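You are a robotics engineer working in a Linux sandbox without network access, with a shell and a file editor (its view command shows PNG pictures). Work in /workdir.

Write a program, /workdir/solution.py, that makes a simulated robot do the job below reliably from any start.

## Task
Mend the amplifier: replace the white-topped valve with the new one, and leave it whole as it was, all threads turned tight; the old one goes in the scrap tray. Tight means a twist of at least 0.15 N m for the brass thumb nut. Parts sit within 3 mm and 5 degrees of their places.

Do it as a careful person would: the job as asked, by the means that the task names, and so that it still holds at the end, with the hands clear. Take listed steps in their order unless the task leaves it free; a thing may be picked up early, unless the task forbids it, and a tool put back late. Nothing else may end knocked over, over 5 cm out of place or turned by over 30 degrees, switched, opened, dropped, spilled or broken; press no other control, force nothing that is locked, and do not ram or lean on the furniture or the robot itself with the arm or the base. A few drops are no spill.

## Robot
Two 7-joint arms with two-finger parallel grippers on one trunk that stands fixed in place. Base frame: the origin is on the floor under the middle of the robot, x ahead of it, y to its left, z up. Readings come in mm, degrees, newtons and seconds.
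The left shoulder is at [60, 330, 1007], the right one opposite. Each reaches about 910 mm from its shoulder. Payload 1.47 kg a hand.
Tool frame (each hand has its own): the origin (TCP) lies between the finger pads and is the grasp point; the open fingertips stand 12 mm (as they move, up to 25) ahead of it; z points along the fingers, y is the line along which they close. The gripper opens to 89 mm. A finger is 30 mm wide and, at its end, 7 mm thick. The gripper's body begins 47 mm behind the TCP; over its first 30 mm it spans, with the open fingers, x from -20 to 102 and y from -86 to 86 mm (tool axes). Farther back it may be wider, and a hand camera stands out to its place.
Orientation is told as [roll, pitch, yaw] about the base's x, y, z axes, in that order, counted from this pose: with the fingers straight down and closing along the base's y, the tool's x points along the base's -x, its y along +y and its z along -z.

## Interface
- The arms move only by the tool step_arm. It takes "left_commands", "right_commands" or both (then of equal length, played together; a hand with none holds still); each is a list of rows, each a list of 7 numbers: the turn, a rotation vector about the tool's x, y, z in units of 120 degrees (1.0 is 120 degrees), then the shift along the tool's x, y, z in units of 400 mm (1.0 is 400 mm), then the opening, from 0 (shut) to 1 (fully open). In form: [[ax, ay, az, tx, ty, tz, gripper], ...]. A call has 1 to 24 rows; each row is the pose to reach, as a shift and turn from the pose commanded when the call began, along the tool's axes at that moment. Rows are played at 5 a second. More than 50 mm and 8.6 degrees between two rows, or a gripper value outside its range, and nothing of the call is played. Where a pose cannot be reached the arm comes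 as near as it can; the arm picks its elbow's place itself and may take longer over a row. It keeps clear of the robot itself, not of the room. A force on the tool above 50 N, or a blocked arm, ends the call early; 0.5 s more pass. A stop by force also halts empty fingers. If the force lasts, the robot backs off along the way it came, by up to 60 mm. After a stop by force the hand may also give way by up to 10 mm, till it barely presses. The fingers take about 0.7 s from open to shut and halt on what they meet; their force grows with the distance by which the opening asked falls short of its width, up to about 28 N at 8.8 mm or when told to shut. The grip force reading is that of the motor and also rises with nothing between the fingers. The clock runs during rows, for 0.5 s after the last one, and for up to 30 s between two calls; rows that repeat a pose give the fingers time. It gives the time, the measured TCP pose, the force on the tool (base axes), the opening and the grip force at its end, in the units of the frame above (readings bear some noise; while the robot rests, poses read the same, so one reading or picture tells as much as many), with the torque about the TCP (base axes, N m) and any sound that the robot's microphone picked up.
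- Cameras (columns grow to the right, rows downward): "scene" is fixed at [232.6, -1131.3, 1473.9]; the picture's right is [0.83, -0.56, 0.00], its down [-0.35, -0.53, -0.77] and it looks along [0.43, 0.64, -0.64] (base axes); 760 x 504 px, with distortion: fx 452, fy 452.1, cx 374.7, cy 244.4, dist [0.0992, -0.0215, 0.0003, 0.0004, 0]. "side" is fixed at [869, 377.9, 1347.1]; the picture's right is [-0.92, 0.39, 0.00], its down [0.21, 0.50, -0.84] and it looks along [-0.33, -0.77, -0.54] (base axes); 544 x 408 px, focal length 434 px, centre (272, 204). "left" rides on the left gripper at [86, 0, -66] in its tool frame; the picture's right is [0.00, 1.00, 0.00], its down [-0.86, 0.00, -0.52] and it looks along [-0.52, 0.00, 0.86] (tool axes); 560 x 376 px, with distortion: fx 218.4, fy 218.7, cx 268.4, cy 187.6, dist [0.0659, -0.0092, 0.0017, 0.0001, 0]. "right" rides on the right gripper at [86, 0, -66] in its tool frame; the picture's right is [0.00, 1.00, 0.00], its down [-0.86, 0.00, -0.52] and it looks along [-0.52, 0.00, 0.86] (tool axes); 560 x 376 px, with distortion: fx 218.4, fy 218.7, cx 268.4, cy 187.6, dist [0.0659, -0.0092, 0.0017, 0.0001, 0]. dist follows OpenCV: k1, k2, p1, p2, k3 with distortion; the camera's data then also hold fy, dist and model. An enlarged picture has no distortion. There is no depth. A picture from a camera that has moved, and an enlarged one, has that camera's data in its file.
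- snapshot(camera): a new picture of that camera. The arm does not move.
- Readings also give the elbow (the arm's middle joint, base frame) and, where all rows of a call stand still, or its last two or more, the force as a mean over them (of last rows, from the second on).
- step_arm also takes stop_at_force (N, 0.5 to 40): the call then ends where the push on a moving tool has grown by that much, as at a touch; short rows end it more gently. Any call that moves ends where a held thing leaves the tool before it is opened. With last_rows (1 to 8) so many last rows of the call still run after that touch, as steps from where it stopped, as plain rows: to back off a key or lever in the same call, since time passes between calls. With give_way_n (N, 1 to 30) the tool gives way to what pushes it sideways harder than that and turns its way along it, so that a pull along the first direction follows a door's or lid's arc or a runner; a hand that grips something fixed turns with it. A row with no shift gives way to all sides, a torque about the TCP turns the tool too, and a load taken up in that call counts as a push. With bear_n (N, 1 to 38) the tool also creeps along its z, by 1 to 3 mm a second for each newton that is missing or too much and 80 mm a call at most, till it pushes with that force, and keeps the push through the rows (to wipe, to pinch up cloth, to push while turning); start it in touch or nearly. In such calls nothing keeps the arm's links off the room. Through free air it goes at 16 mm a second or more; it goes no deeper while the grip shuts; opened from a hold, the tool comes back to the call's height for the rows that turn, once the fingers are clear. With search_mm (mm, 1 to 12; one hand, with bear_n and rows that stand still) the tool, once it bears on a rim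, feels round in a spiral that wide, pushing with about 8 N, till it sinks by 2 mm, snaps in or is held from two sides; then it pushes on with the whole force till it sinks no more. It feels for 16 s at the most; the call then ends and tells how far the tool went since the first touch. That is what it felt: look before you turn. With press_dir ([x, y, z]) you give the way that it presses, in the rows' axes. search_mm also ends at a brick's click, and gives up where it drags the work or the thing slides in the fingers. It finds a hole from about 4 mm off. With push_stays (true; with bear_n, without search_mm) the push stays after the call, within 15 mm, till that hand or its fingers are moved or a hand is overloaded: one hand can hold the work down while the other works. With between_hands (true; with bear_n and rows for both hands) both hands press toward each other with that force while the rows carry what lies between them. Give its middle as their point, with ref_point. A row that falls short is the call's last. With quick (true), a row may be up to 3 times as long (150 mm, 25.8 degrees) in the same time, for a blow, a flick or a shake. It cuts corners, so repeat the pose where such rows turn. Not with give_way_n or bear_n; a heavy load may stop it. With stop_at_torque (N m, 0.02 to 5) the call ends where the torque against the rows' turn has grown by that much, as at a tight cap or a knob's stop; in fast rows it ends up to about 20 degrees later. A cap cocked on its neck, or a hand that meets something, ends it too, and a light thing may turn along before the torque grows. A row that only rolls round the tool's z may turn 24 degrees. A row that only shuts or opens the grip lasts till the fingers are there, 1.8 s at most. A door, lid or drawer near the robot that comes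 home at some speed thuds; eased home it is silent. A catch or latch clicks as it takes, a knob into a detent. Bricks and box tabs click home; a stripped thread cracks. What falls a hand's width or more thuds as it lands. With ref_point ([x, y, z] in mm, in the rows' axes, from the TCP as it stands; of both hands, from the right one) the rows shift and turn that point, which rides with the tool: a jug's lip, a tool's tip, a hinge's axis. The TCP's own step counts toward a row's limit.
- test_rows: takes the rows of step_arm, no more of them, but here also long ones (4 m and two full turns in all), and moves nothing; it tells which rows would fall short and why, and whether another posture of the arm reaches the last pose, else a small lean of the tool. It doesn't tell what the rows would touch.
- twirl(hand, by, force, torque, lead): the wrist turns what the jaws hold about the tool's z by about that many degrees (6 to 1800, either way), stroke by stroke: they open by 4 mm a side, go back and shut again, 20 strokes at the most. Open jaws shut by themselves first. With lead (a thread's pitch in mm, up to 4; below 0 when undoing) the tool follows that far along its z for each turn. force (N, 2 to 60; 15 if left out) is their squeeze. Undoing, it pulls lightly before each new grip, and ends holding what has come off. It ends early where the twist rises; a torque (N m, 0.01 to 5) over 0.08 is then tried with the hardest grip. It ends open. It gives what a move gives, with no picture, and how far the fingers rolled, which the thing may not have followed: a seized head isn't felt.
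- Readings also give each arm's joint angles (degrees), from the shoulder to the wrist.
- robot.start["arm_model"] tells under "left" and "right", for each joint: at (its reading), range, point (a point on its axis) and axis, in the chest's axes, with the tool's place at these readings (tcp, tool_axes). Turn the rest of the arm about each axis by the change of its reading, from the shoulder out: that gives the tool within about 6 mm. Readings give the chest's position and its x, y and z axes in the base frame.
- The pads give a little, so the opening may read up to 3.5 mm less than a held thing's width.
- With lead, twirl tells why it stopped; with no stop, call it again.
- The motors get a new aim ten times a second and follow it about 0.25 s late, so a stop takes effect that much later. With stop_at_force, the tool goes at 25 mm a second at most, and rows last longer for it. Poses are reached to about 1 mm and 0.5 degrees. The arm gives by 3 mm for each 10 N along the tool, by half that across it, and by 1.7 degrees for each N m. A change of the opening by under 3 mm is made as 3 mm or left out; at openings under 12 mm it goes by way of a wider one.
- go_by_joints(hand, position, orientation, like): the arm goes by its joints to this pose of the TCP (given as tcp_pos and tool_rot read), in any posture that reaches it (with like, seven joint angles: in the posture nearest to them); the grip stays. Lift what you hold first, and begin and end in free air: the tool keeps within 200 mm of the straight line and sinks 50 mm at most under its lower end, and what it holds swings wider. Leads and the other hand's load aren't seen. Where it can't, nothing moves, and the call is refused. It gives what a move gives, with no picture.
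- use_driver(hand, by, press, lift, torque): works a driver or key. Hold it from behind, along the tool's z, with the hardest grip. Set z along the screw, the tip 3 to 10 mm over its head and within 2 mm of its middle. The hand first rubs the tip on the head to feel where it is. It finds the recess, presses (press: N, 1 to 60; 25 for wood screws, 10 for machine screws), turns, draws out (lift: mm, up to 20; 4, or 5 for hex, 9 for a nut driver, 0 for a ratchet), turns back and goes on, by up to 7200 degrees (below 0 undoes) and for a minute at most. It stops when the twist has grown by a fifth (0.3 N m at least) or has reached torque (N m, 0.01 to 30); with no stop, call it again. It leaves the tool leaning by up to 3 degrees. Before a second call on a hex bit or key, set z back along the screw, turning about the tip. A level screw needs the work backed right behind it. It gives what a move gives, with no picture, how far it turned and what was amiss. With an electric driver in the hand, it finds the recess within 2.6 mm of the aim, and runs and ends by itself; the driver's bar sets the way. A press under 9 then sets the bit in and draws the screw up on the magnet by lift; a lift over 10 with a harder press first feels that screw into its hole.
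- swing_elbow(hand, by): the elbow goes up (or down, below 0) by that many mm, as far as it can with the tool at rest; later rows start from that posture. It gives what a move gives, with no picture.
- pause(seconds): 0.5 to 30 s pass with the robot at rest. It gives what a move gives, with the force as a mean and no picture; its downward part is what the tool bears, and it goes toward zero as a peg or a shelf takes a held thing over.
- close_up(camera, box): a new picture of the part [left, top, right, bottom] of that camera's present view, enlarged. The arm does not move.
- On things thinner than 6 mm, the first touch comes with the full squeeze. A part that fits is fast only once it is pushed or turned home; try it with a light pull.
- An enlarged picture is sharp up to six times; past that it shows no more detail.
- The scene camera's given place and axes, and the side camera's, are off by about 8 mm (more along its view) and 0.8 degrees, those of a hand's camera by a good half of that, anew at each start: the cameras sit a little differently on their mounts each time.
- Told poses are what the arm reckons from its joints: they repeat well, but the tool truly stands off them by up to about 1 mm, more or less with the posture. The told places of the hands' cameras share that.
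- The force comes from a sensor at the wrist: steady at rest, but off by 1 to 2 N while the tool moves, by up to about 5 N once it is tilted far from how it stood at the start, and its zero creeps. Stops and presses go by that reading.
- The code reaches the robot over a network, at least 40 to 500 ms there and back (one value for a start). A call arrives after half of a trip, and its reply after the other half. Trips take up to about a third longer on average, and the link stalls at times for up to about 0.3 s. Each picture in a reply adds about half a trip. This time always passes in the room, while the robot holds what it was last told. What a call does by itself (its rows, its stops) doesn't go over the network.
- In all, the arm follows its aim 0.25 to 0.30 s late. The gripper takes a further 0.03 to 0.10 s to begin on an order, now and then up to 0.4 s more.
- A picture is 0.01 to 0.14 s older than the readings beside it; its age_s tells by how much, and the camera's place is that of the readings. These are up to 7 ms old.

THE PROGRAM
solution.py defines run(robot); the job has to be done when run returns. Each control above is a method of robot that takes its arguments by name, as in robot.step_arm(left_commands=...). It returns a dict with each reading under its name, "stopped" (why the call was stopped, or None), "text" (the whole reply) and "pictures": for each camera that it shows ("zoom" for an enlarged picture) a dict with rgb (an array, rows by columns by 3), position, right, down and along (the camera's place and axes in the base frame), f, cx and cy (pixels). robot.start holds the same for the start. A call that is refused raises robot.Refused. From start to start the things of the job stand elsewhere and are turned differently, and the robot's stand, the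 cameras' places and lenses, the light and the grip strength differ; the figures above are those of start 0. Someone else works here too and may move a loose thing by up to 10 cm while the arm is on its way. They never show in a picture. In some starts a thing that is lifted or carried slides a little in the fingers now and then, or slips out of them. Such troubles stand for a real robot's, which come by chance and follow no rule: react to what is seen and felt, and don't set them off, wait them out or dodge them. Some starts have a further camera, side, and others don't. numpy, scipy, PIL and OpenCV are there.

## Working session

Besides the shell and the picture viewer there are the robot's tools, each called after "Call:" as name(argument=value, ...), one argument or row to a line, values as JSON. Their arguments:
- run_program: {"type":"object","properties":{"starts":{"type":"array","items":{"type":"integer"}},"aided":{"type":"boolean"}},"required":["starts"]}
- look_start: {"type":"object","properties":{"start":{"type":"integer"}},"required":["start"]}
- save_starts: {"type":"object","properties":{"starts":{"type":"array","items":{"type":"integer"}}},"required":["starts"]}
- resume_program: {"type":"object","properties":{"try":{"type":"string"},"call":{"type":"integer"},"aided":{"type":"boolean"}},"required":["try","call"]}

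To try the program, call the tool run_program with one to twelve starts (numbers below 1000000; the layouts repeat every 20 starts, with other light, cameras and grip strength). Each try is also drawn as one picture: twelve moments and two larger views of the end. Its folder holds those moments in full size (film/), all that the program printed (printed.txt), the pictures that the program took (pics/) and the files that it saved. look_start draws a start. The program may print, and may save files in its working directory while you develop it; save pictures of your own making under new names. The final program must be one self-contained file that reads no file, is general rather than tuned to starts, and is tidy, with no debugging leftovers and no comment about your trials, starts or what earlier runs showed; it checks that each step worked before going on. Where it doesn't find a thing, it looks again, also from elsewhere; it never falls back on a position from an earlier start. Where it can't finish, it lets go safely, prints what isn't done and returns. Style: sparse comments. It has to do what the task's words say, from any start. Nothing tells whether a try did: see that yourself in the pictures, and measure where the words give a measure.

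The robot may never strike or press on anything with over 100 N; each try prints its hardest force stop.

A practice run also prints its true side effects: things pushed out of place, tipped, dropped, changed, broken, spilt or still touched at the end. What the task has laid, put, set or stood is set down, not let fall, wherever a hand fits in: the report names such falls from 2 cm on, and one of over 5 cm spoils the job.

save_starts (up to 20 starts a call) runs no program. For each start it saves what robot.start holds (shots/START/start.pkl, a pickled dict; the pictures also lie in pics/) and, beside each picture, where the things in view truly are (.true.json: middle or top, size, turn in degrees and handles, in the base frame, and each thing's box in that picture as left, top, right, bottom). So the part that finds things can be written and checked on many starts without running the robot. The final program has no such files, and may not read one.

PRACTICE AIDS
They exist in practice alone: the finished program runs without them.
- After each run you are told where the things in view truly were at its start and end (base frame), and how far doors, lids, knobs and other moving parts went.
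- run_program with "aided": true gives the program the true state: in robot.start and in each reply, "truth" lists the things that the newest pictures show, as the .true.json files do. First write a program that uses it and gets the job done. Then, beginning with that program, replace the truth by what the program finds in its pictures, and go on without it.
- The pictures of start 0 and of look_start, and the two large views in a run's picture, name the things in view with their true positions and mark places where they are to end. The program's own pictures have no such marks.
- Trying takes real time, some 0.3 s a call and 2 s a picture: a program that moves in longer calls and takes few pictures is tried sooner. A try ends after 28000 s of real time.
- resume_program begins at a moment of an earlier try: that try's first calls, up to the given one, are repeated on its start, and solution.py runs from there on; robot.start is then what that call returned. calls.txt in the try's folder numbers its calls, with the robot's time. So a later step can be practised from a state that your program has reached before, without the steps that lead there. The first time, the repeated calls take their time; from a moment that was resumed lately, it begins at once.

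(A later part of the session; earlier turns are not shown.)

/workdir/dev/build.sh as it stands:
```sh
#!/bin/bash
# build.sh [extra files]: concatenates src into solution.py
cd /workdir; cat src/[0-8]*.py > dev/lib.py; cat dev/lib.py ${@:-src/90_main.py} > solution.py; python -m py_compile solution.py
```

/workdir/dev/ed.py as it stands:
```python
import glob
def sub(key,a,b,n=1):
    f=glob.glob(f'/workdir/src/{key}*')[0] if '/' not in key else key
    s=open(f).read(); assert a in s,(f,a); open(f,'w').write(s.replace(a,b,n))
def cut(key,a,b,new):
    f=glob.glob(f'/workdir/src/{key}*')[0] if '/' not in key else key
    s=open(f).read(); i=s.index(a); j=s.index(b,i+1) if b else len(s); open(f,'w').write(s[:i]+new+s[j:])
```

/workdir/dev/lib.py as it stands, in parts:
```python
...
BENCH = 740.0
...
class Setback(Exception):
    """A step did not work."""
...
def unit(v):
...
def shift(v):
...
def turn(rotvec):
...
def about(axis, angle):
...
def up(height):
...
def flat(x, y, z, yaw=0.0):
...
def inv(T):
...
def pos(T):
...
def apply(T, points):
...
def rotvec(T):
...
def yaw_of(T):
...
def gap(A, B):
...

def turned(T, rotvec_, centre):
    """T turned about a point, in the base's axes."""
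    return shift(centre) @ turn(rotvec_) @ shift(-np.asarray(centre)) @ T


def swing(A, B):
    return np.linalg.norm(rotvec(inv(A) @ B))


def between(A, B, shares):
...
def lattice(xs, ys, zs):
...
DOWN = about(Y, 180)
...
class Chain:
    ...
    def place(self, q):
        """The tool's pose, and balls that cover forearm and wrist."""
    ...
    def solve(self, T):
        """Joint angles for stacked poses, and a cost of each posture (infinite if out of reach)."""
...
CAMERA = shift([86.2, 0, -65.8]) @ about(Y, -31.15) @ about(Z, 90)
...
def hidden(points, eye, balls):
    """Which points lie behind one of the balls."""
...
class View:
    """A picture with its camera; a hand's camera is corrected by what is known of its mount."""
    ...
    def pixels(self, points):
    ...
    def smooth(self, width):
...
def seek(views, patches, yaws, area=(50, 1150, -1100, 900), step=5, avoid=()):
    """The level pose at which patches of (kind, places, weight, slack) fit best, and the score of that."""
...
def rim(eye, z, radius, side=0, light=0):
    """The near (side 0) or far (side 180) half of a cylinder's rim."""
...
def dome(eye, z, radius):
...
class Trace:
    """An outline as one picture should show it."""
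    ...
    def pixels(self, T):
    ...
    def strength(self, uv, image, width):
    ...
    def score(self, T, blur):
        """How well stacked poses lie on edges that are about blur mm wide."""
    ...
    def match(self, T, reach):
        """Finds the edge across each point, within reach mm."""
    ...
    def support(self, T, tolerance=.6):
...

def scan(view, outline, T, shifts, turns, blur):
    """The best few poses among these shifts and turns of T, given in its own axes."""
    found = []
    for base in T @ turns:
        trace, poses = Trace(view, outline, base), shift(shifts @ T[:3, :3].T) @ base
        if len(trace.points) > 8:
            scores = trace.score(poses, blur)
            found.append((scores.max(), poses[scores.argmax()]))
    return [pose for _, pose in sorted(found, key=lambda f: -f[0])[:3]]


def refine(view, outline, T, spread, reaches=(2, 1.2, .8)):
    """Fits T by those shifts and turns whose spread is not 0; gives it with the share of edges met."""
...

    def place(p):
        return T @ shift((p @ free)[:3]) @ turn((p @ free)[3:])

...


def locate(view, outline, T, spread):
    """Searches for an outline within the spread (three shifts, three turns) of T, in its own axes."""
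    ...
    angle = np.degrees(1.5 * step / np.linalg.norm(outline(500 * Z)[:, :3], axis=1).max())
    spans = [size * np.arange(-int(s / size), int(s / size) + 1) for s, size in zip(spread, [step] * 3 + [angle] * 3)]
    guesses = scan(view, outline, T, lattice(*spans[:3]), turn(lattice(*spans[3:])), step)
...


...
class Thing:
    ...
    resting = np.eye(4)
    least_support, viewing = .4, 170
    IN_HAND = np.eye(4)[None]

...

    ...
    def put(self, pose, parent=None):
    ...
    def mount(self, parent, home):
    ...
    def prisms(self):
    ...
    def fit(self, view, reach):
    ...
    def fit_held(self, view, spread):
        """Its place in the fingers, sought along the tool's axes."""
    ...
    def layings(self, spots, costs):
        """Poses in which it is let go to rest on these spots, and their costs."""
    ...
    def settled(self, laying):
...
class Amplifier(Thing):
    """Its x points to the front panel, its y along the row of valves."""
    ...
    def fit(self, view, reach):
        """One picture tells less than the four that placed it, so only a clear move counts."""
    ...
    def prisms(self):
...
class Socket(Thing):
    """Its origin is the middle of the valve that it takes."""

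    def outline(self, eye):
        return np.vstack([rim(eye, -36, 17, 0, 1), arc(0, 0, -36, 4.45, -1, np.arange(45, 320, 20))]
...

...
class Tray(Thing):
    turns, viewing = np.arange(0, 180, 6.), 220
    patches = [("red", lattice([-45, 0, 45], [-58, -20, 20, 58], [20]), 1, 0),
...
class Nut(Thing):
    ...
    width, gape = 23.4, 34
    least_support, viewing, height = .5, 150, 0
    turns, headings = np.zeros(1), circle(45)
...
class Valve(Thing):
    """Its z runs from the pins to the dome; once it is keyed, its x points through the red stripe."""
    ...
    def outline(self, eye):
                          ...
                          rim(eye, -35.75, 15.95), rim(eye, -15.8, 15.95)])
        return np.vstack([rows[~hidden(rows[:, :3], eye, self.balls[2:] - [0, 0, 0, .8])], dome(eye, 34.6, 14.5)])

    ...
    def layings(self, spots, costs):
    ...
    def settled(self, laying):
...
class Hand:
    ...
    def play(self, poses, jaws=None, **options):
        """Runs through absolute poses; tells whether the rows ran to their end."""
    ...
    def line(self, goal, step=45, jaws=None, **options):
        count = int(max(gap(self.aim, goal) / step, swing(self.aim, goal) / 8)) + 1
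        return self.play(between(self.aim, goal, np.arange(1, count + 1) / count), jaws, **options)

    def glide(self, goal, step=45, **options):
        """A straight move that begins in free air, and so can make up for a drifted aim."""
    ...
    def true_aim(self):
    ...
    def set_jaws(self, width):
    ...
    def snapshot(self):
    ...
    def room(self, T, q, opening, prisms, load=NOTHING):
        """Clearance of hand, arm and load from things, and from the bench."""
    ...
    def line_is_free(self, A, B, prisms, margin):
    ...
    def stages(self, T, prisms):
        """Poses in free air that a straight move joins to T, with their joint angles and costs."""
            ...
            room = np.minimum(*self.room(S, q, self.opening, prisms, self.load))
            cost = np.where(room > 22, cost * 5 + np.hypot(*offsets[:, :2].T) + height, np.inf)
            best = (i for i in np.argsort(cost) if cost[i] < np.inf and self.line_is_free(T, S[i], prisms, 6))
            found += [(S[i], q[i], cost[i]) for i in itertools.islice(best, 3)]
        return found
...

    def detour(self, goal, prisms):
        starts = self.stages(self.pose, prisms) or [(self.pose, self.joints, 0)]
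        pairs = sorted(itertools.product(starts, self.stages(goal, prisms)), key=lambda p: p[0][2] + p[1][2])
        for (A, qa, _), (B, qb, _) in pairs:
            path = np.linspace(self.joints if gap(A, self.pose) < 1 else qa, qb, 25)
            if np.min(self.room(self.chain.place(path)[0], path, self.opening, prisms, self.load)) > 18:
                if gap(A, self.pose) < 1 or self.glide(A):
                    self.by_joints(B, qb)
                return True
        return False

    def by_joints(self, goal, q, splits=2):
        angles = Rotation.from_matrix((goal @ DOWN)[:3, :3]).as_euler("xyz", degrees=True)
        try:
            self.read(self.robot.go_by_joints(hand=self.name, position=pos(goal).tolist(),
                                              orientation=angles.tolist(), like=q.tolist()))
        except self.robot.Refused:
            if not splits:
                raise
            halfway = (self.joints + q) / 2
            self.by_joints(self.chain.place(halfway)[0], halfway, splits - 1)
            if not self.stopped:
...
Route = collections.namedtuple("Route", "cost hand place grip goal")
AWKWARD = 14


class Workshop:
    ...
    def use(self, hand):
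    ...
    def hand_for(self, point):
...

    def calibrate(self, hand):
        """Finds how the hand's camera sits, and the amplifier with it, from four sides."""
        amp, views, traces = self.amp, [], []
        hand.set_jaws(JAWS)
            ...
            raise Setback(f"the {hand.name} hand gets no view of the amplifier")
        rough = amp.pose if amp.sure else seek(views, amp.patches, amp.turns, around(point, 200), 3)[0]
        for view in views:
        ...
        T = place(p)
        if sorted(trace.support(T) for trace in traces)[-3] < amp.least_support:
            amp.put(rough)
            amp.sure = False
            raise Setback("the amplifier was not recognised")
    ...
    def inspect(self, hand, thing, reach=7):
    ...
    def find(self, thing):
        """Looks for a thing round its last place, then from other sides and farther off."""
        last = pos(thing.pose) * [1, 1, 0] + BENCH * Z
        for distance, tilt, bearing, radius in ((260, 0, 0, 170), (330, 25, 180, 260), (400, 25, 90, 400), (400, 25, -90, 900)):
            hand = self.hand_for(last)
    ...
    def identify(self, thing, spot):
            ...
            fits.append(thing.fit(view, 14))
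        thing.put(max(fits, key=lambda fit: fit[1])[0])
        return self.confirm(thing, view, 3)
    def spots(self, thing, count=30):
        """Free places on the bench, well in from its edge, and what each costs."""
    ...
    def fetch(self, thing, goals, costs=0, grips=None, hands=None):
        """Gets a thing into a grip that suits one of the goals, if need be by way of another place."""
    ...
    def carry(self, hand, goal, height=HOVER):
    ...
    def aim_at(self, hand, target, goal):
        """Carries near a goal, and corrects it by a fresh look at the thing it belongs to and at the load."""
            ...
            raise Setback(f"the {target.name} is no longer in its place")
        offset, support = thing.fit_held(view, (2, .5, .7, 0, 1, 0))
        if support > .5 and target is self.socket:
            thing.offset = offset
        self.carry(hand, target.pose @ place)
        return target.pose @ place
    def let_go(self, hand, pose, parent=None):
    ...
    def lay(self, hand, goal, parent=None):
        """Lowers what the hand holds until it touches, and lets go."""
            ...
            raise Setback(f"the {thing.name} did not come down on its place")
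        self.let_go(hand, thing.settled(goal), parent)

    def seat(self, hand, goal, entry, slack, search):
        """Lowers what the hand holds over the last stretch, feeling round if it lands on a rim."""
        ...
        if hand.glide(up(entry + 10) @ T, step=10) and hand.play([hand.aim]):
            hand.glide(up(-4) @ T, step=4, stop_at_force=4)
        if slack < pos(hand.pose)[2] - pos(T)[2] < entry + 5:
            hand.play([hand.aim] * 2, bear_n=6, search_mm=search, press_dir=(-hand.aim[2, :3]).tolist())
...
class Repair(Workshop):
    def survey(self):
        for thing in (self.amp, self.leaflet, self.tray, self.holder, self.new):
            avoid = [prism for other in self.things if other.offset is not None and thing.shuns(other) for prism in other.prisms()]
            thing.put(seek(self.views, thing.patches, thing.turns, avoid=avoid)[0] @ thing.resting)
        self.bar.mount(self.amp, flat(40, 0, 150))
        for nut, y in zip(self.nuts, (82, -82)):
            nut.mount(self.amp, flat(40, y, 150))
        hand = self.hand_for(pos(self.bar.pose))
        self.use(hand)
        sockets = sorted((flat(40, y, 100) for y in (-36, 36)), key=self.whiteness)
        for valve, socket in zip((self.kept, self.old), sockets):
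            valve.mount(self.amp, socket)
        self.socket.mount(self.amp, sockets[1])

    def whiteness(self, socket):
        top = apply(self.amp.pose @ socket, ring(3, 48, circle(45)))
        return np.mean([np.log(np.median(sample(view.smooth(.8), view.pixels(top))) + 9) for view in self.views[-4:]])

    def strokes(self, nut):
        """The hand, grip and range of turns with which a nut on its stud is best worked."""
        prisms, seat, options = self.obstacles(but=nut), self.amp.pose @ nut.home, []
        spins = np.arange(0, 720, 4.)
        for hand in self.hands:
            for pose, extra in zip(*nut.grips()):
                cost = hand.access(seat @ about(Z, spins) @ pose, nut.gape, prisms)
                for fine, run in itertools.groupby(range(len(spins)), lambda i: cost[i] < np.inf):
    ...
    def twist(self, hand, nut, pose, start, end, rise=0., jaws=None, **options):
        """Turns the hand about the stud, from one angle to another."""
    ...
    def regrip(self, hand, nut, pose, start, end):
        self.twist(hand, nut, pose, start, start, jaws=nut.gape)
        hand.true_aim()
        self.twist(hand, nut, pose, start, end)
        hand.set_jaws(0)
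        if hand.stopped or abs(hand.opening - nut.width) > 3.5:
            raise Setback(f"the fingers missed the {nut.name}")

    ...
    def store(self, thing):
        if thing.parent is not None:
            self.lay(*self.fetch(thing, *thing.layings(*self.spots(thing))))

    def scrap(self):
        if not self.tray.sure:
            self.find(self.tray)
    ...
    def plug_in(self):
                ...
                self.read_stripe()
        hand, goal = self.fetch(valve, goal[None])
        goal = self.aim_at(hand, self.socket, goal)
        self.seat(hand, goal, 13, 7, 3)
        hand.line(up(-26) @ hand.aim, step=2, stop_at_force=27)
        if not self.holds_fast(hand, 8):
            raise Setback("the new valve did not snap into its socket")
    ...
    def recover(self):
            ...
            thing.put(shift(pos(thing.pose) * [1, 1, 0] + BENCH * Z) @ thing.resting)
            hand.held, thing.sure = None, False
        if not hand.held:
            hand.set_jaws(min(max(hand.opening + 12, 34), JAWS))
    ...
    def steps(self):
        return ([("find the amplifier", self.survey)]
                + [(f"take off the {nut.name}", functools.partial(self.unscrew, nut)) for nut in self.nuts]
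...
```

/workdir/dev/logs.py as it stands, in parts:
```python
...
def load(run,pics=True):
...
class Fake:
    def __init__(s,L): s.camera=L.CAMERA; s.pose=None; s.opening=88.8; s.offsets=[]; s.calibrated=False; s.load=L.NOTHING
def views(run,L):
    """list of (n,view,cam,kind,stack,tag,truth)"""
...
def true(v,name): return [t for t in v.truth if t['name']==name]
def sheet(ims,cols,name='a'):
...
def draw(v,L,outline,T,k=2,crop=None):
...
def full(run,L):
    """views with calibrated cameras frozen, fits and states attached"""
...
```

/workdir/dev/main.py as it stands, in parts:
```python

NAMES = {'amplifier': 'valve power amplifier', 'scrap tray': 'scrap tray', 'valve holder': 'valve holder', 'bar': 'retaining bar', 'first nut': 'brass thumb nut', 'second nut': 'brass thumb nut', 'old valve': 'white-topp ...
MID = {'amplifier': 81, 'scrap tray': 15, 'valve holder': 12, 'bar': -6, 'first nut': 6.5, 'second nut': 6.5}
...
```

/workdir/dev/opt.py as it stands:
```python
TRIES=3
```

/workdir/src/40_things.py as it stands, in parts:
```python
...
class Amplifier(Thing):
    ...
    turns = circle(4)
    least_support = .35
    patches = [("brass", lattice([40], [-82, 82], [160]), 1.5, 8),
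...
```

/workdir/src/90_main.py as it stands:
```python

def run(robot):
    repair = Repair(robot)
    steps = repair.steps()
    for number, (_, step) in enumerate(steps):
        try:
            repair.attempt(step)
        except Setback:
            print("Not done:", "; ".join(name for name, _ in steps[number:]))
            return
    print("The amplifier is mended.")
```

```bash
cd /workdir; awk '$1>=26 && $1<=47' runs/013_start11/trace.txt | cut -c1-170; cat > dev/t_rows.py <<'E'
import sys; sys.path.insert(0,'dev')
from logs import *; import lib as L; from lib import *
np.set_printoptions(precision=2,suppress=True,linewidth=170)
R=load(sys.argv[1],False); h=sys.argv[2]; P=None
def pose(o):
    T=shift(o[h+'_tcp_pos']); T[:3,:3]=Rotation.from_euler('xyz',o[h+'_tool_rot'],degrees=True).as_matrix()@DOWN[:3,:3]; return T
for n,name,k,o,st,tag in R:
    if h+'_tcp_pos' not in o: continue
    if name=='step_arm' and int(sys.argv[3])<=n<=int(sys.argv[4]):
        r=np.array(k[h+'_commands'][-1]); E=P@shift(r[3:6]*400)@turn(r[:3]*120); D=inv(E)@pose(o)
        print(n,len(k[h+'_commands']),'row',r[:3]*120,r[3:6]*400,'meas-exp(from measured)',pos(D),rotvec(D),np.round(o[h+'_joint angles']), [l for l in o['text'].split('\n') if not l.startswith(('left_','right_','chest','clock','truth','stops so'))])
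    P=pose(o)
E
python dev/t_rows.py 013_start11 left 27 47 | cut -c1-260
```

```text
26 58 step_ l glide<take<unscrew [701.3 -9.7 920.7] [-0.1 20.0 93.6] F [-0.3 0.0 0.1] T [0.01 -0.05 0.01] o 33.5 {'_force': 6} 
27 59 step_ l set_jaws<take<unscrew [702.2 -8.9 920.4] [-0.2 20.0 93.6] F [2.5 0.1 0.1] T [-0.01 -0.07 0.02] o 23.9  
28 62 step_ l twist<unscrew [694.9 -22.3 920.6] [0.1 20.0 -150.3] F [2.7 -3.6 0.2] T [-0.02 -0.02 -0.08] o 23.9  
29 64 step_ l twist<regrip<unscrew [694.9 -22.4 920.6] [0.0 20.0 -150.2] F [-0.4 0.1 0.3] T [-0.02 -0.05 -0.02] o 34.1  
30 68 step_ l twist<regrip<unscrew [701.3 -7.7 920.8] [0.0 20.0 93.8] F [-0.2 0.2 0.4] T [-0.01 -0.05 0.01] o 34.1  
31 69 step_ l set_jaws<regrip<unscrew [702.0 -7.5 920.7] [-0.2 20.0 93.7] F [2.1 0.2 0.2] T [0.01 -0.11 0.03] o 23.7  
32 73 step_ l twist<unscrew [693.9 -22.9 921.1] [0.1 19.9 -150.2] F [1.5 -5.2 0.4] T [-0.03 0.06 -0.08] o 23.1  
33 75 step_ l twist<regrip<unscrew [693.9 -23.0 921.1] [0.1 19.9 -150.1] F [-0.4 0.1 0.4] T [-0.02 -0.03 -0.01] o 34.3  
34 79 step_ l twist<regrip<unscrew [701.8 -6.3 920.2] [0.1 20.0 93.5] F [-0.3 0.3 0.2] T [0.0 -0.06 0.0] o 34.3  
35 80 step_ l set_jaws<regrip<unscrew [702.1 -6.4 919.9] [0.1 20.0 93.5] F [-0.7 0.4 0.4] T [0.01 -0.15 0.02] o 23.1  
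36 84 step_ l twist<unscrew [693.0 -23.4 920.5] [0.2 19.8 -150.5] F [-5.4 -2.9 0.4] T [-0.11 0.14 -0.02] o 22.9  
37 85 step_ l twist<regrip<unscrew [693.0 -23.5 920.5] [0.2 19.8 -150.4] F [-0.3 -0.1 0.3] T [0.02 -0.03 0.0] o 34.1  
38 89 step_ l twist<regrip<unscrew [703.2 -4.8 921.4] [0.2 20.2 93.8] F [-0.3 0.2 0.1] T [-0.01 -0.06 0.01] o 34.1  
39 90 step_ l set_jaws<regrip<unscrew [701.9 -4.8 921.3] [0.4 20.2 93.7] F [-3.5 0.7 0.6] T [0.02 0.02 -0.02] o 23.1  
40 94 step_ l twist<unscrew [692.1 -23.7 921.7] [0.1 19.2 -150.9] F [-9.3 -4.6 1.5] T [0.03 0.18 -0.01] o 22.9  
41 96 step_ l twist<regrip<unscrew [692.1 -23.8 921.7] [0.1 19.2 -150.9] F [-0.1 -0.4 0.5] T [0.04 -0.01 0.01] o 34.1  
42 100 step_ l twist<regrip<unscrew [706.5 -1.6 921.8] [-1.1 20.0 93.8] F [-0.3 -0.1 0.3] T [0.03 -0.05 0.01] o 34.1  
43 101 step_ l set_jaws<regrip<unscrew [701.8 -3.2 921.0] [-0.4 19.9 93.5] F [-11.1 2.2 1.6] T [0.05 0.12 -0.13] o 23.7  
44 105 step_ l twist<unscrew [692.0 -24.3 920.8] [0.1 19.6 -150.3] F [-14.2 -5.8 1.2] T [-0.05 0.29 0.02] o 22.9  
45 106 step_ l twist<regrip<unscrew [692.0 -24.4 920.8] [0.1 19.6 -150.3] F [-0.2 -0.1 0.4] T [0.01 -0.02 0.0] o 34.1  
46 110 step_ l twist<regrip<unscrew [708.0 0.6 923.3] [-1.0 19.7 93.9] F [-4.7 0.2 1.2] T [0.04 0.07 -0.08] o 34.8  
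47 111 step_ l set_jaws<regrip<unscrew [710.1 3.0 926.4] [-1.3 19.7 93.5] F [-2.0 2.0 4.0] T [0.06 0.01 -0.02] o 0.0  
27 2 row [-0.  0.  0.] [ 0.  0. -0.] meas-exp(from measured) [-0.8  -0.95  0.03] [ 0.1 -0.   0. ] [ 22.  50.   1.  54.  19.  67. -70.] ["left joints allow a turn about the tool's z of: [110.0, -250.0]"]
28 16 row [  39.67   -0.   -109.  ] [11.01  7.24  3.66] meas-exp(from measured) [-1.33  0.79 -0.38] [-0.01 -0.17 -0.  ] [ 52.  55. -37.  54.  13.  67.  57.] ["left joints allow a turn about the tool's z of: [250.0, -130.0]"]
29 2 row [-0.  0. -0.] [0. 0. 0.] meas-exp(from measured) [-0.05  0.09 -0.02] [ 0.13  0.   -0.09] [ 52.  55. -37.  54.  13.  67.  57.] ["left joints allow a turn about the tool's z of: [250.0, -130.0]"]
30 16 row [-39.67   0.   109.  ] [10.9  -8.22  3.97] meas-exp(from measured) [-1.6  -0.54 -0.79] [-0. -0.  0.] [ 21.  50.   3.  54.  17.  67. -69.] ["left joints allow a turn about the tool's z of: [120.0, -250.0]"]
31 2 row [-0.  0.  0.] [ 0.  0. -0.] meas-exp(from measured) [-0.18 -0.71  0.04] [0.17 0.   0.09] [ 21.  50.   3.  55.  17.  67. -69.] ["left joints allow a turn about the tool's z of: [120.0, -250.0]"]
32 16 row [  39.67   -0.   -109.  ] [11.01  7.24  3.66] meas-exp(from measured) [-2.86  2.1  -1.16] [-0.01 -0.27 -0.  ] [ 51.  54. -35.  54.  11.  67.  58.] ["left joints allow a turn about the tool's z of: [250.0, -130.0]"]
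33 2 row [-0.  0. -0.] [ 0.  0. -0.] meas-exp(from measured) [-0.05  0.09 -0.02] [ 0.03  0.   -0.09] [ 51.  55. -35.  54.  11.  67.  58.] ["left joints allow a turn about the tool's z of: [250.0, -130.0]"]
34 16 row [-39.67   0.   109.  ] [12.38 -8.25  4.84] meas-exp(from measured) [-2.91 -0.68 -0.48] [-0.18 -0.13  0.36] [ 20.  50.   5.  54.  15.  67. -69.] ["left joints allow a turn about the tool's z of: [120.0, -250.0]"]
35 2 row [-0.  0.  0.] [0. 0. 0.] meas-exp(from measured) [ 0.01 -0.29  0.32] [ 0.  0. -0.] [ 20.  50.   5.  54.  15.  67. -68.] ["left joints allow a turn about the tool's z of: [120.0, -250.0]"]
36 16 row [  39.67   -0.   -109.  ] [11.01  7.24  3.66] meas-exp(from measured) [-4.32  3.08 -1.85] [-0.23 -0.12 -0.05] [ 50.  54. -33.  55.  10.  66.  58.] ["left joints allow a turn about the tool's z of: [250.0, -130.0]"]
37 2 row [-0.  0. -0.] [ 0.  0. -0.] meas-exp(from measured) [-0.05  0.09 -0.02] [ 0.03  0.   -0.09] [ 51.  54. -33.  55.  10.  66.  58.] ["left joints allow a turn about the tool's z of: [250.0, -130.0]"]
38 16 row [-39.67   0.   109.  ] [13.67 -8.23  3.97] meas-exp(from measured) [-4.12 -2.18 -1.56] [-0.02 -0.06 -0.22] [ 19.  51.   7.  54.  14.  67. -68.] ["left joints allow a turn about the tool's z of: [120.0, -250.0]"]
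39 2 row [-0.  0.  0.] [-0.  0.  0.] meas-exp(from measured) [-0.12  1.3   0.07] [-0.23 -0.    0.09] [ 19.  51.   7.  54.  14.  68. -68.] ["left joints allow a turn about the tool's z of: [120.0, -250.0]"]
40 16 row [  39.67   -0.   -109.  ] [11.01  7.24  3.66] meas-exp(from measured) [-5.9   4.36 -2.09] [-0.24 -0.38  0.44] [ 50.  54. -31.  54.   9.  67.  58.] ["left joints allow a turn about the tool's z of: [250.0, -130.0]"]
41 2 row [-0.  0. -0.] [ 0.  0. -0.] meas-exp(from measured) [-0.05  0.09 -0.02] [ 0.  0. -0.] [ 50.  54. -31.  54.   9.  67.  58.] ["left joints allow a turn about the tool's z of: [250.0, -130.0]"]
42 16 row [-38.84   0.71 108.72] [14.23 -8.19  5.27] meas-exp(from measured) [-6.74 -5.59 -2.91] [ 1.04 -0.26 -0.21] [ 18.  50.   8.  56.  12.  65. -68.] ["left joints allow a turn about the tool's z of: [120.0, -250.0]"]
43 2 row [-0.  0.  0.] [-0.  0.  0.] meas-exp(from measured) [0.93 4.82 1.1 ] [-0.8  -0.1   0.28] [ 18.  50.   8.  56.  12.  66. -68.] ["left joints allow a turn about the tool's z of: [120.0, -250.0]"]
44 16 row [  39.67   -0.   -109.  ] [11.01  7.24  3.66] meas-exp(from measured) [-7.06  6.25 -2.13] [-0.01 -0.78 -0.03] [ 49.  53. -30.  54.   7.  67.  60.] ["left joints allow a turn about the tool's z of: [250.0, -130.0]"]
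45 2 row [-0.  0. -0.] [0. 0. 0.] meas-exp(from measured) [-0.05  0.09 -0.02] [ 0.  0. -0.] [ 49.  53. -30.  54.   7.  67.  60.] ["left joints allow a turn about the tool's z of: [250.0, -120.0]"]
46 16 row [-39.29   0.25 109.14] [15.05 -8.52  3.86] meas-exp(from measured) [-8.53 -7.4  -4.29] [ 1.04 -0.39 -0.23] [ 17.  50.  10.  55.  10.  66. -67.] ["left joints allow a turn about the tool's z of: [120.0, -250.0]"]
47 2 row [-0.  0.  0.] [ 0.  0. -0.] meas-exp(from measured) [-1.07 -2.32 -3.64] [0.17 0.01 0.38] [ 17.  50.  10.  54.  10.  67. -67.] ["left joints allow a turn about the tool's z of: [120.0, -250.0]"]
```

```bash
cd /workdir; cat > dev/t_held.py <<'E'
import sys; sys.path.insert(0,'dev')
from logs import *; import lib as L; from lib import *
np.set_printoptions(precision=1,suppress=True,linewidth=170)
ims=[]
for run in sys.argv[1:]:
    for v in full(run,L):
        for f in v.fits:
            if f.get('held') and len(ims)<6 and 'plug_in' in v.stack[:3]:
                t=Valve('a'); ims.append(draw(v,L,t.outline,f['pose'],1)); print(run,v.n,v.rgb.shape,f['sup'],[ (x['centre'],x['yaw'],x['tilt']) for x in true(v,'valve')],pos(f['pose']))
sheet(ims,2)
E
python dev/t_held.py 013_start4 013_start3
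```

```text
013_start4 219 (375, 560, 3) 0.6518933877542421 [([622.0, 44.0, 840.0], -92.0, 0), ([621.0, -31.0, 883.0], -95.0, 1)] [619.5 -26.4 885.7]
013_start4 227 (375, 560, 3) 0.649086430102964 [([622.0, 44.0, 840.0], -92.0, 0), ([621.0, -34.0, 883.0], -96.0, 6)] [619.9 -30.1 884.9]
013_start4 234 (375, 560, 3) 0.5932951209607062 [([622.0, 44.0, 840.0], -92.0, 0), ([621.0, -34.0, 883.0], -95.0, 8)] [619.9 -29.5 884.9]
013_start3 200 (375, 560, 3) 0.9804470829273525 [([643.0, -207.0, 840.0], -93.0, 0), ([640.0, -279.0, 885.0], -92.0, 0)] [ 640.2 -279.9  884.7]
```

View /workdir/dev/a.png

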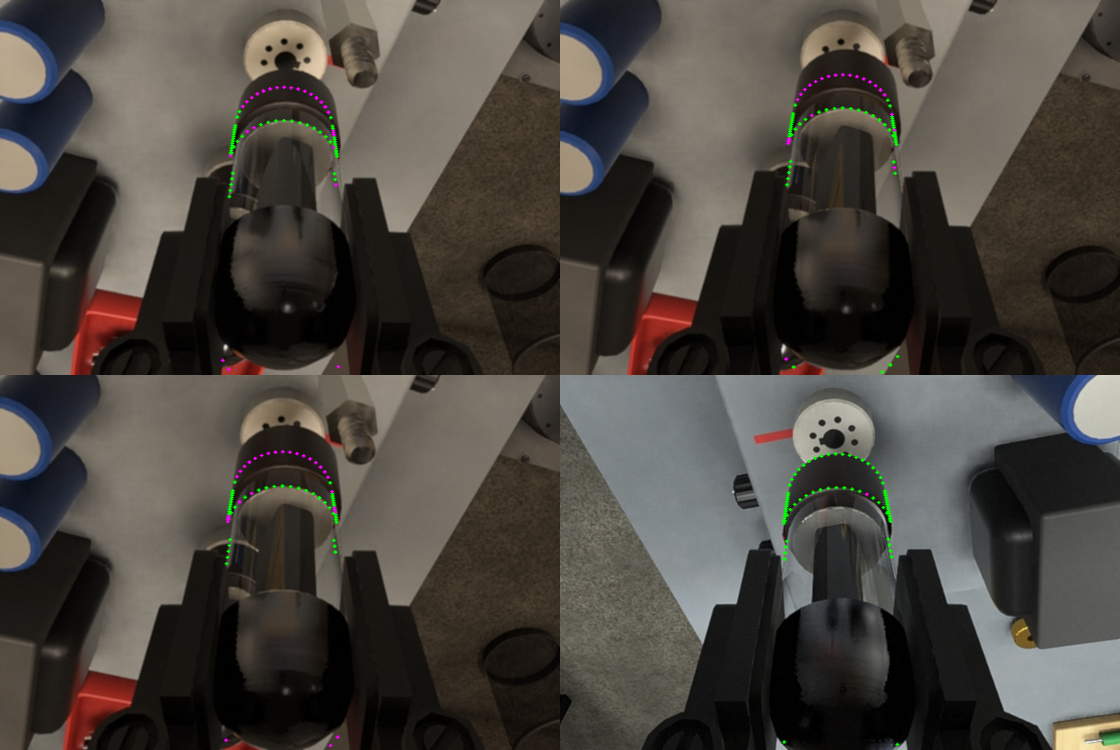

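```bash
cd /workdir; cat > dev/t_get.py <<'E'
import sys; sys.path.insert(0,'dev')
from logs import *; import lib as L; from lib import *
np.set_printoptions(precision=1,suppress=True,linewidth=170)
for run in ['013_start3','013_start4','012_start3']:
    for v in full(run,L):
        for f in v.fits:
            if f['thing'] in('new valve','old valve') and f['sup']>.85:
                zs=np.arange(-16,40,.5); s=[]
                for z in zs:
                    t=Trace(v,lambda eye:rim(eye,z,14.46),f['pose']); s.append(t.strength(t.pixels(f['pose']),v.smooth(1),1).mean() if len(t.points)>8 else 0)
                s=np.array(s); pk=[i for i in range(1,len(s)-1) if s[i]>s[i-1] and s[i]>=s[i+1]]; pk.sort(key=lambda i:-s[i])
                print(run,v.n,f['thing'],'held' if f.get('held') else '', 'view %.0f'%np.degrees(np.arccos(unit(apply(inv(f['pose']),[pos(v.pose)])[0])[2])),[(zs[i].item(),round(s[i].item())) for i in pk[:4]])
E
python dev/t_get.py
```

```text
013_start3 134 old valve  view 23 [(23.0, 26), (-6.0, 20), (-10.0, 13), (-2.5, 11)]
013_start3 157 new valve  view 94 [(-9.5, 71), (24.5, 58), (-10.5, 58), (23.5, 51)]
013_start3 157 new valve  view 94 [(-9.5, 71), (-10.5, 59), (24.5, 58), (23.5, 52)]
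013_start3 180 new valve  view 41 [(-7.5, 36), (25.5, 31), (-13.5, 14), (-10.5, 10)]
013_start3 182 new valve  view 31 [(-8.0, 27), (24.0, 22), (-13.0, 12), (-11.0, 11)]
013_start3 183 new valve  view 31 [(-8.0, 24), (24.0, 21), (-13.5, 12), (-12.5, 12)]
013_start3 187 new valve  view 31 [(-7.0, 42), (24.5, 19), (-10.5, 13), (-13.0, 13)]
013_start3 192 new valve  view 32 [(-7.5, 28), (24.0, 20), (2.5, 11), (-10.0, 9)]
013_start3 200 new valve held view 42 [(24.5, 33), (-8.5, 30), (-13.5, 16), (-0.5, 10)]
013_start3 209 new valve  view 31 [(-8.0, 27), (23.0, 13), (34.5, 11), (2.0, 11)]
013_start4 160 old valve  view 23 [(-7.0, 16), (23.0, 13), (-13.0, 11), (6.5, 10)]
013_start4 189 new valve  view 31 [(24.5, 14), (37.5, 8), (34.0, 6), (5.5, 6)]
013_start4 207 new valve  view 41 [(-8.5, 29), (24.5, 18), (-14.5, 11), (2.0, 9)]
013_start4 212 new valve  view 32 [(25.0, 22), (-8.0, 22), (-11.5, 9), (2.5, 8)]
```

```bash
cd /workdir; cat > /tmp/e1.py <<'E'
import sys; sys.path.insert(0,'/workdir/dev')
from ed import *
# geometry
cut('10','def turned(','def swing(','')
# edges
cut('32','def scan(','def refine(','''def scan(views, outline, T, shifts, turns, blur):
    """The best few of these shifts and turns of T, given in its own axes, each with its score."""
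    found = []
    for base in T @ turns:
        poses = shift(shifts @ T[:3, :3].T) @ base
        traces = [trace for trace in (Trace(view, outline, base) for view in views) if len(trace.points) > 8]
        if traces:
            scores = sum(trace.score(poses, blur) for trace in traces) / len(views)
            found.append((poses[scores.argmax()], scores.max()))
    return sorted(found, key=lambda fit: -fit[1])[:3]


def best(fits, default=None):
    return max(fits, key=lambda fit: fit[1], default=(default, 0))


def span(reach, step):
    return step * np.arange(-int(reach / step), int(reach / step) + 1)


''')
cut('32','    spans = [size',None,'''    spans = [span(reach, size) for reach, size in zip(spread, [step] * 3 + [angle] * 3)]
    guesses = scan([view], outline, T, lattice(*spans[:3]), turn(lattice(*spans[3:])), step)
    return best((refine(view, outline, guess, spread, (max(2 * step, 2), 2, 1.2, .8)) for guess, _ in guesses), T)

''')
# things
sub('40','''        return np.vstack([rows[~hidden(rows[:, :3], eye, self.balls[2:] - [0, 0, 0, .8])], dome(eye, 34.6, 14.5)])''',
'''        rows = rows[~hidden(rows[:, :3], eye, self.balls[2:] - [0, 0, 0, .8])]
        return np.vstack([rows, rim(eye, 24.3, 14.46), dome(eye, 34.6, 14.5)])''')
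sub('40','least_support, viewing = .4, 170','least_support, viewing = .6, 170')
sub('40','least_support, viewing, height = .5, 150, 0','least_support, viewing, height = .6, 150, 0')
sub('40','''    turns, viewing = np.arange(0, 180, 6.), 220''','''    turns, viewing, least_support = np.arange(0, 180, 6.), 220, .5''')
sub('40','''    """Its origin is the middle of the valve that it takes."""
''','''    """Its origin is the middle of the valve that it takes."""
    least_support = .4
''')
# hand
sub('50','''        return self.play(between(self.aim, goal, np.arange(1, count + 1) / count), jaws, **options)''',
'''        return self.play(between(self.aim, goal, np.minimum(np.arange(1, count + 2) / count, 1)), jaws, **options)''')
sub('50','''            best = (i for i in np.argsort(cost) if cost[i] < np.inf and self.line_is_free(T, S[i], prisms, 6))
            found += [(S[i], q[i], cost[i]) for i in itertools.islice(best, 3)]''','''            free = (i for i in np.argsort(cost) if cost[i] < np.inf and self.line_is_free(T, S[i], prisms, 6))
            found += [(S[i], q[i], cost[i]) for i in itertools.islice(free, 3)]''')
sub('50','room > 22, cost * 5','room > 28, cost * 5')
cut('50','    def detour(','    def by_joints(','''    def detour(self, goal, prisms):
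        """Goes by the joints from a free pose near here to one near the goal, checked from the true posture."""
        ends = self.stages(goal, prisms)
        for _ in range(4):
            q, cost = self.chain.solve(self.pose[None])
            drift = self.joints - q[0] if cost[0] < np.inf else 0
            starts = self.stages(self.pose, prisms) or [(self.pose, self.joints, 0)]
            for (A, qa, _), (B, qb, _) in sorted(itertools.product(starts, ends), key=lambda p: p[0][2] + p[1][2]):
                path = np.linspace(self.joints if gap(A, self.pose) < 1 else qa + drift, qb, 25)
                if np.min(self.room(self.chain.place(path)[0], path, self.opening, prisms, self.load)) > 25:
                    break
            else:
                return False
            if gap(A, self.pose) < 1:
                self.by_joints(B, qb)
                return True
            if not self.glide(A):
                return True
        return False

''')
# workshop
cut('60','        rough = amp.pose if amp.sure','        def place(p):','''        shifts, turns = lattice(span(reach, 5), span(reach, 5), [0]), about(Z, span(18, 2))
        rough = best(scan(views, amp.outline, amp.pose, shifts, turns, 6), amp.pose)[0]
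        for view in views:
            T = best(locate(view, amp.outline, up(z) @ rough, (12, 12, 0, 0, 0, 4)) for z in (-6, 0, 6))[0]
            T = refine(view, amp.outline, T, (5, 5, 8, 0, 0, 2), (3, 2, 1.2))[0]
            traces.append(Trace(view, amp.outline, T))
            traces[-1].match(T, 1)

''')
sub('60','def calibrate(self, hand):','def calibrate(self, hand, reach=50):')
sub('60','''        if sorted(trace.support(T) for trace in traces)[-3] < amp.least_support:
            amp.put(rough)
            amp.sure = False''','''        if sorted(trace.support(T) for trace in traces)[-3] < amp.least_support:
            hand.camera, amp.sure = known, False''')
sub('60','amp, views, traces = self.amp, [], []','amp, views, traces, known = self.amp, [], [], hand.camera')
sub('60','''        last = pos(thing.pose) * [1, 1, 0] + BENCH * Z
        for distance, tilt, bearing, radius in ((260, 0, 0, 170), (330, 25, 180, 260), (400, 25, 90, 400), (400, 25, -90, 900)):''',
'''        last = pos(thing.pose) * [1, 1, 0] + BENCH * Z
        for distance, tilt, bearing, radius in SEARCHES:''')
sub('60','AWKWARD = 14\n','AWKWARD = 14\nSEARCHES = (300, 0, 0, 220), (330, 25, 180, 280), (400, 25, 90, 400), (400, 25, -90, 900)\n')
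sub('60','thing.put(max(fits, key=lambda fit: fit[1])[0])','thing.put(best(fits)[0])')
cut('60','        offset, support = thing.fit_held(','        self.carry(hand, target.pose @ place)','''        snug, loose = (thing.fit_held(view, spread) for spread in ((1.5, .5, .7, 0, 1, 0), (10, .5, 10, 0, 12, 0)))
        if loose[1] > max(snug[1] + .1, .6):
            thing.offset, thing.keyed = loose[0], False
        elif snug[1] > .6 and target is self.socket:
            thing.offset = snug[0]
''')
cut('60','        if slack < pos(hand.pose)[2]',None,'''        touched = hand.stopped
        if slack < pos(hand.pose)[2] - pos(T)[2] < entry + 5:
            hand.play([hand.aim] * 2, bear_n=6, search_mm=search, press_dir=(-hand.aim[2, :3]).tolist())
        if abs(hand.opening - hand.held.width) > 5 or pos(hand.pose)[2] - pos(T)[2] > slack or not touched:
            raise Setback(f"the {hand.held.name} did not go into its place")
''')
sub('60','hand.glide(up(-4) @ T, step=4, stop_at_force=4)','hand.glide(up(-7) @ T, step=4, stop_at_force=4)')
sub('60','''        self.let_go(hand, thing.settled(goal), parent)
''','''        self.let_go(hand, thing.settled(goal), parent)
        self.inspect(hand, thing, 20)
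''')
# repair
cut('70','    def survey(','    def whiteness(','''    def survey(self):
        if self.amp.offset is not None:
            self.views = [View(self.robot.snapshot(camera=camera)["pictures"][camera]) for camera in self.fixed]
            self.views += [hand.snapshot() for hand in self.hands]
        avoid = []
        for thing in (self.amp, self.leaflet, self.tray, self.holder):
            thing.put(seek(self.views, thing.patches, thing.turns, avoid=avoid)[0])
            avoid += thing.prisms()
        self.bar.mount(self.amp, flat(40, 0, 150))
        for nut, y in zip(self.nuts, (82, -82)):
            nut.mount(self.amp, flat(40, y, 150))
        self.use(self.hand_for(pos(self.bar.pose)))
        sockets = sorted((flat(40, y, 100) for y in (-36, 36)), key=self.whiteness)
        for valve, socket in zip((self.kept, self.old), sockets):
            valve.mount(self.amp, socket)
        self.socket.mount(self.amp, sockets[1])

    def gather(self):
        for thing in (self.holder, self.new, self.tray):
            if thing.offset is None:
                thing.put(self.holder.pose @ thing.resting)
            if not thing.sure:
                self.find(thing)

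''')
sub('70','''[("find the amplifier", self.survey)]''','''[("find the amplifier", self.survey), ("find the new valve, its holder and the tray", self.gather)]''')
sub('70','''        hand.true_aim()
        self.twist(hand, nut, pose, start, end)
        hand.set_jaws(0)''','''        self.twist(hand, nut, pose, start, end)
        if gap(hand.pose, hand.aim) > 1.5:
            hand.glide(hand.aim)
        hand.set_jaws(0)''')
sub('70','''        hand, goal = self.fetch(valve, goal[None])
        goal = self.aim_at(hand, self.socket, goal)
''','''        hand, goal = self.fetch(valve, goal[None])
        goal = self.aim_at(hand, self.socket, goal)
        if not valve.keyed:
            raise Setback("the new valve slid in the fingers")
''')
sub('70','''            hand.held, thing.sure = None, False
''','''            hand.held, thing.sure, thing.keyed = None, False, False
''')
sub('70','''        if thing.parent is not None:
            self.lay(*self.fetch(thing, *thing.layings(*self.spots(thing))))
''','''        if thing.parent is not None:
            self.lay(*self.fetch(thing, *thing.layings(*self.spots(thing))))
        if not thing.sure:
            self.find(thing)
''')
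E
python /tmp/e1.py; sed -i 's/^TRIES.*/TRIES=4/' dev/opt.py; dev/build.sh dev/rec.py dev/main.py dev/opt.py; cat dev/opt.py
cat > dev/t_cal3.py <<'E'
import sys,time,glob; sys.path.insert(0,'dev')
from logs import *; import lib as L; from lib import *
np.set_printoptions(precision=1,suppress=True,linewidth=170)
rng=np.random.default_rng(0)
for run in sys.argv[1:]:
    allv=views(run,L); V=[v for v in allv if ('calibrate' in v.stack or v.tag=='cal') and v.kind!='zoom'][:4]
    t=[x for v in allv for x in true(v,'valve power amplifier')][0]; A=flat(*t['centre'][:2],BENCH,t['yaw']-90)
    w=Workshop.__new__(Workshop); w.amp=Amplifier('a'); w.amp.put(A@flat(*rng.uniform(-30,30,2),0,rng.uniform(-12,12))); w.views=[]
    h=V[0].hand; it=iter(V); h.set_jaws=lambda x:0; h.face=lambda *a:True; h.snapshot=lambda:next(it); h.chain=type('c',(),dict(shoulder=np.zeros(3)))
    t0=time.time()
    try: w.calibrate(h)
    except Setback as e: print('FAIL')
    D=inv(A)@w.amp.pose; print(run,pos(D),'%.1f'%yaw_of(D),pos(inv(CAMERA)@h.camera),[round(refine(v,w.amp.outline,w.amp.pose,(.1,.1,0,0,0,0),(1,))[1].item(),2) for v in V],'%.1fs'%(time.time()-t0))
E
python dev/t_cal3.py 013_start4 013_start11 011_start5 011_start10 011_start15 011_start2
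```

```text
TRIES=4
013_start4 [-1.  -0.1  0. ] 0.2 [ 2.5  4.3 -7.3] [0.84, 0.62, 0.79, 0.65] 8.9s
013_start11 [-0.2 -0.3  0. ] -0.3 [ 1.9  3.6 -7.7] [0.69, 0.69, 0.8, 0.73] 9.3s
011_start5 [ 0.4 -0.7  0. ] 0.1 [-0.9  4.8  0.5] [0.67, 0.79, 0.62, 0.58] 8.9s
011_start10 [-0.1 -0.3  0. ] 0.4 [ 3.7  4.5 -6.8] [0.66, 0.64, 0.84, 0.69] 9.2s
011_start15 [-0.  -0.1  0. ] -0.6 [-4.  -3.9 -4.9] [0.6, 0.57, 0.71, 0.69] 9.0s
011_start2 [ 0.3 -1.   0. ] -0.0 [-1.2  3.3  5.2] [0.7, 0.73, 0.8, 0.69] 10.2s
```

```bash
cd /workdir; sed -i 's/    least_support = .35/    least_support = .42/' src/40_things.py; dev/build.sh dev/rec.py dev/main.py dev/opt.py
```

```text
(no output)
```

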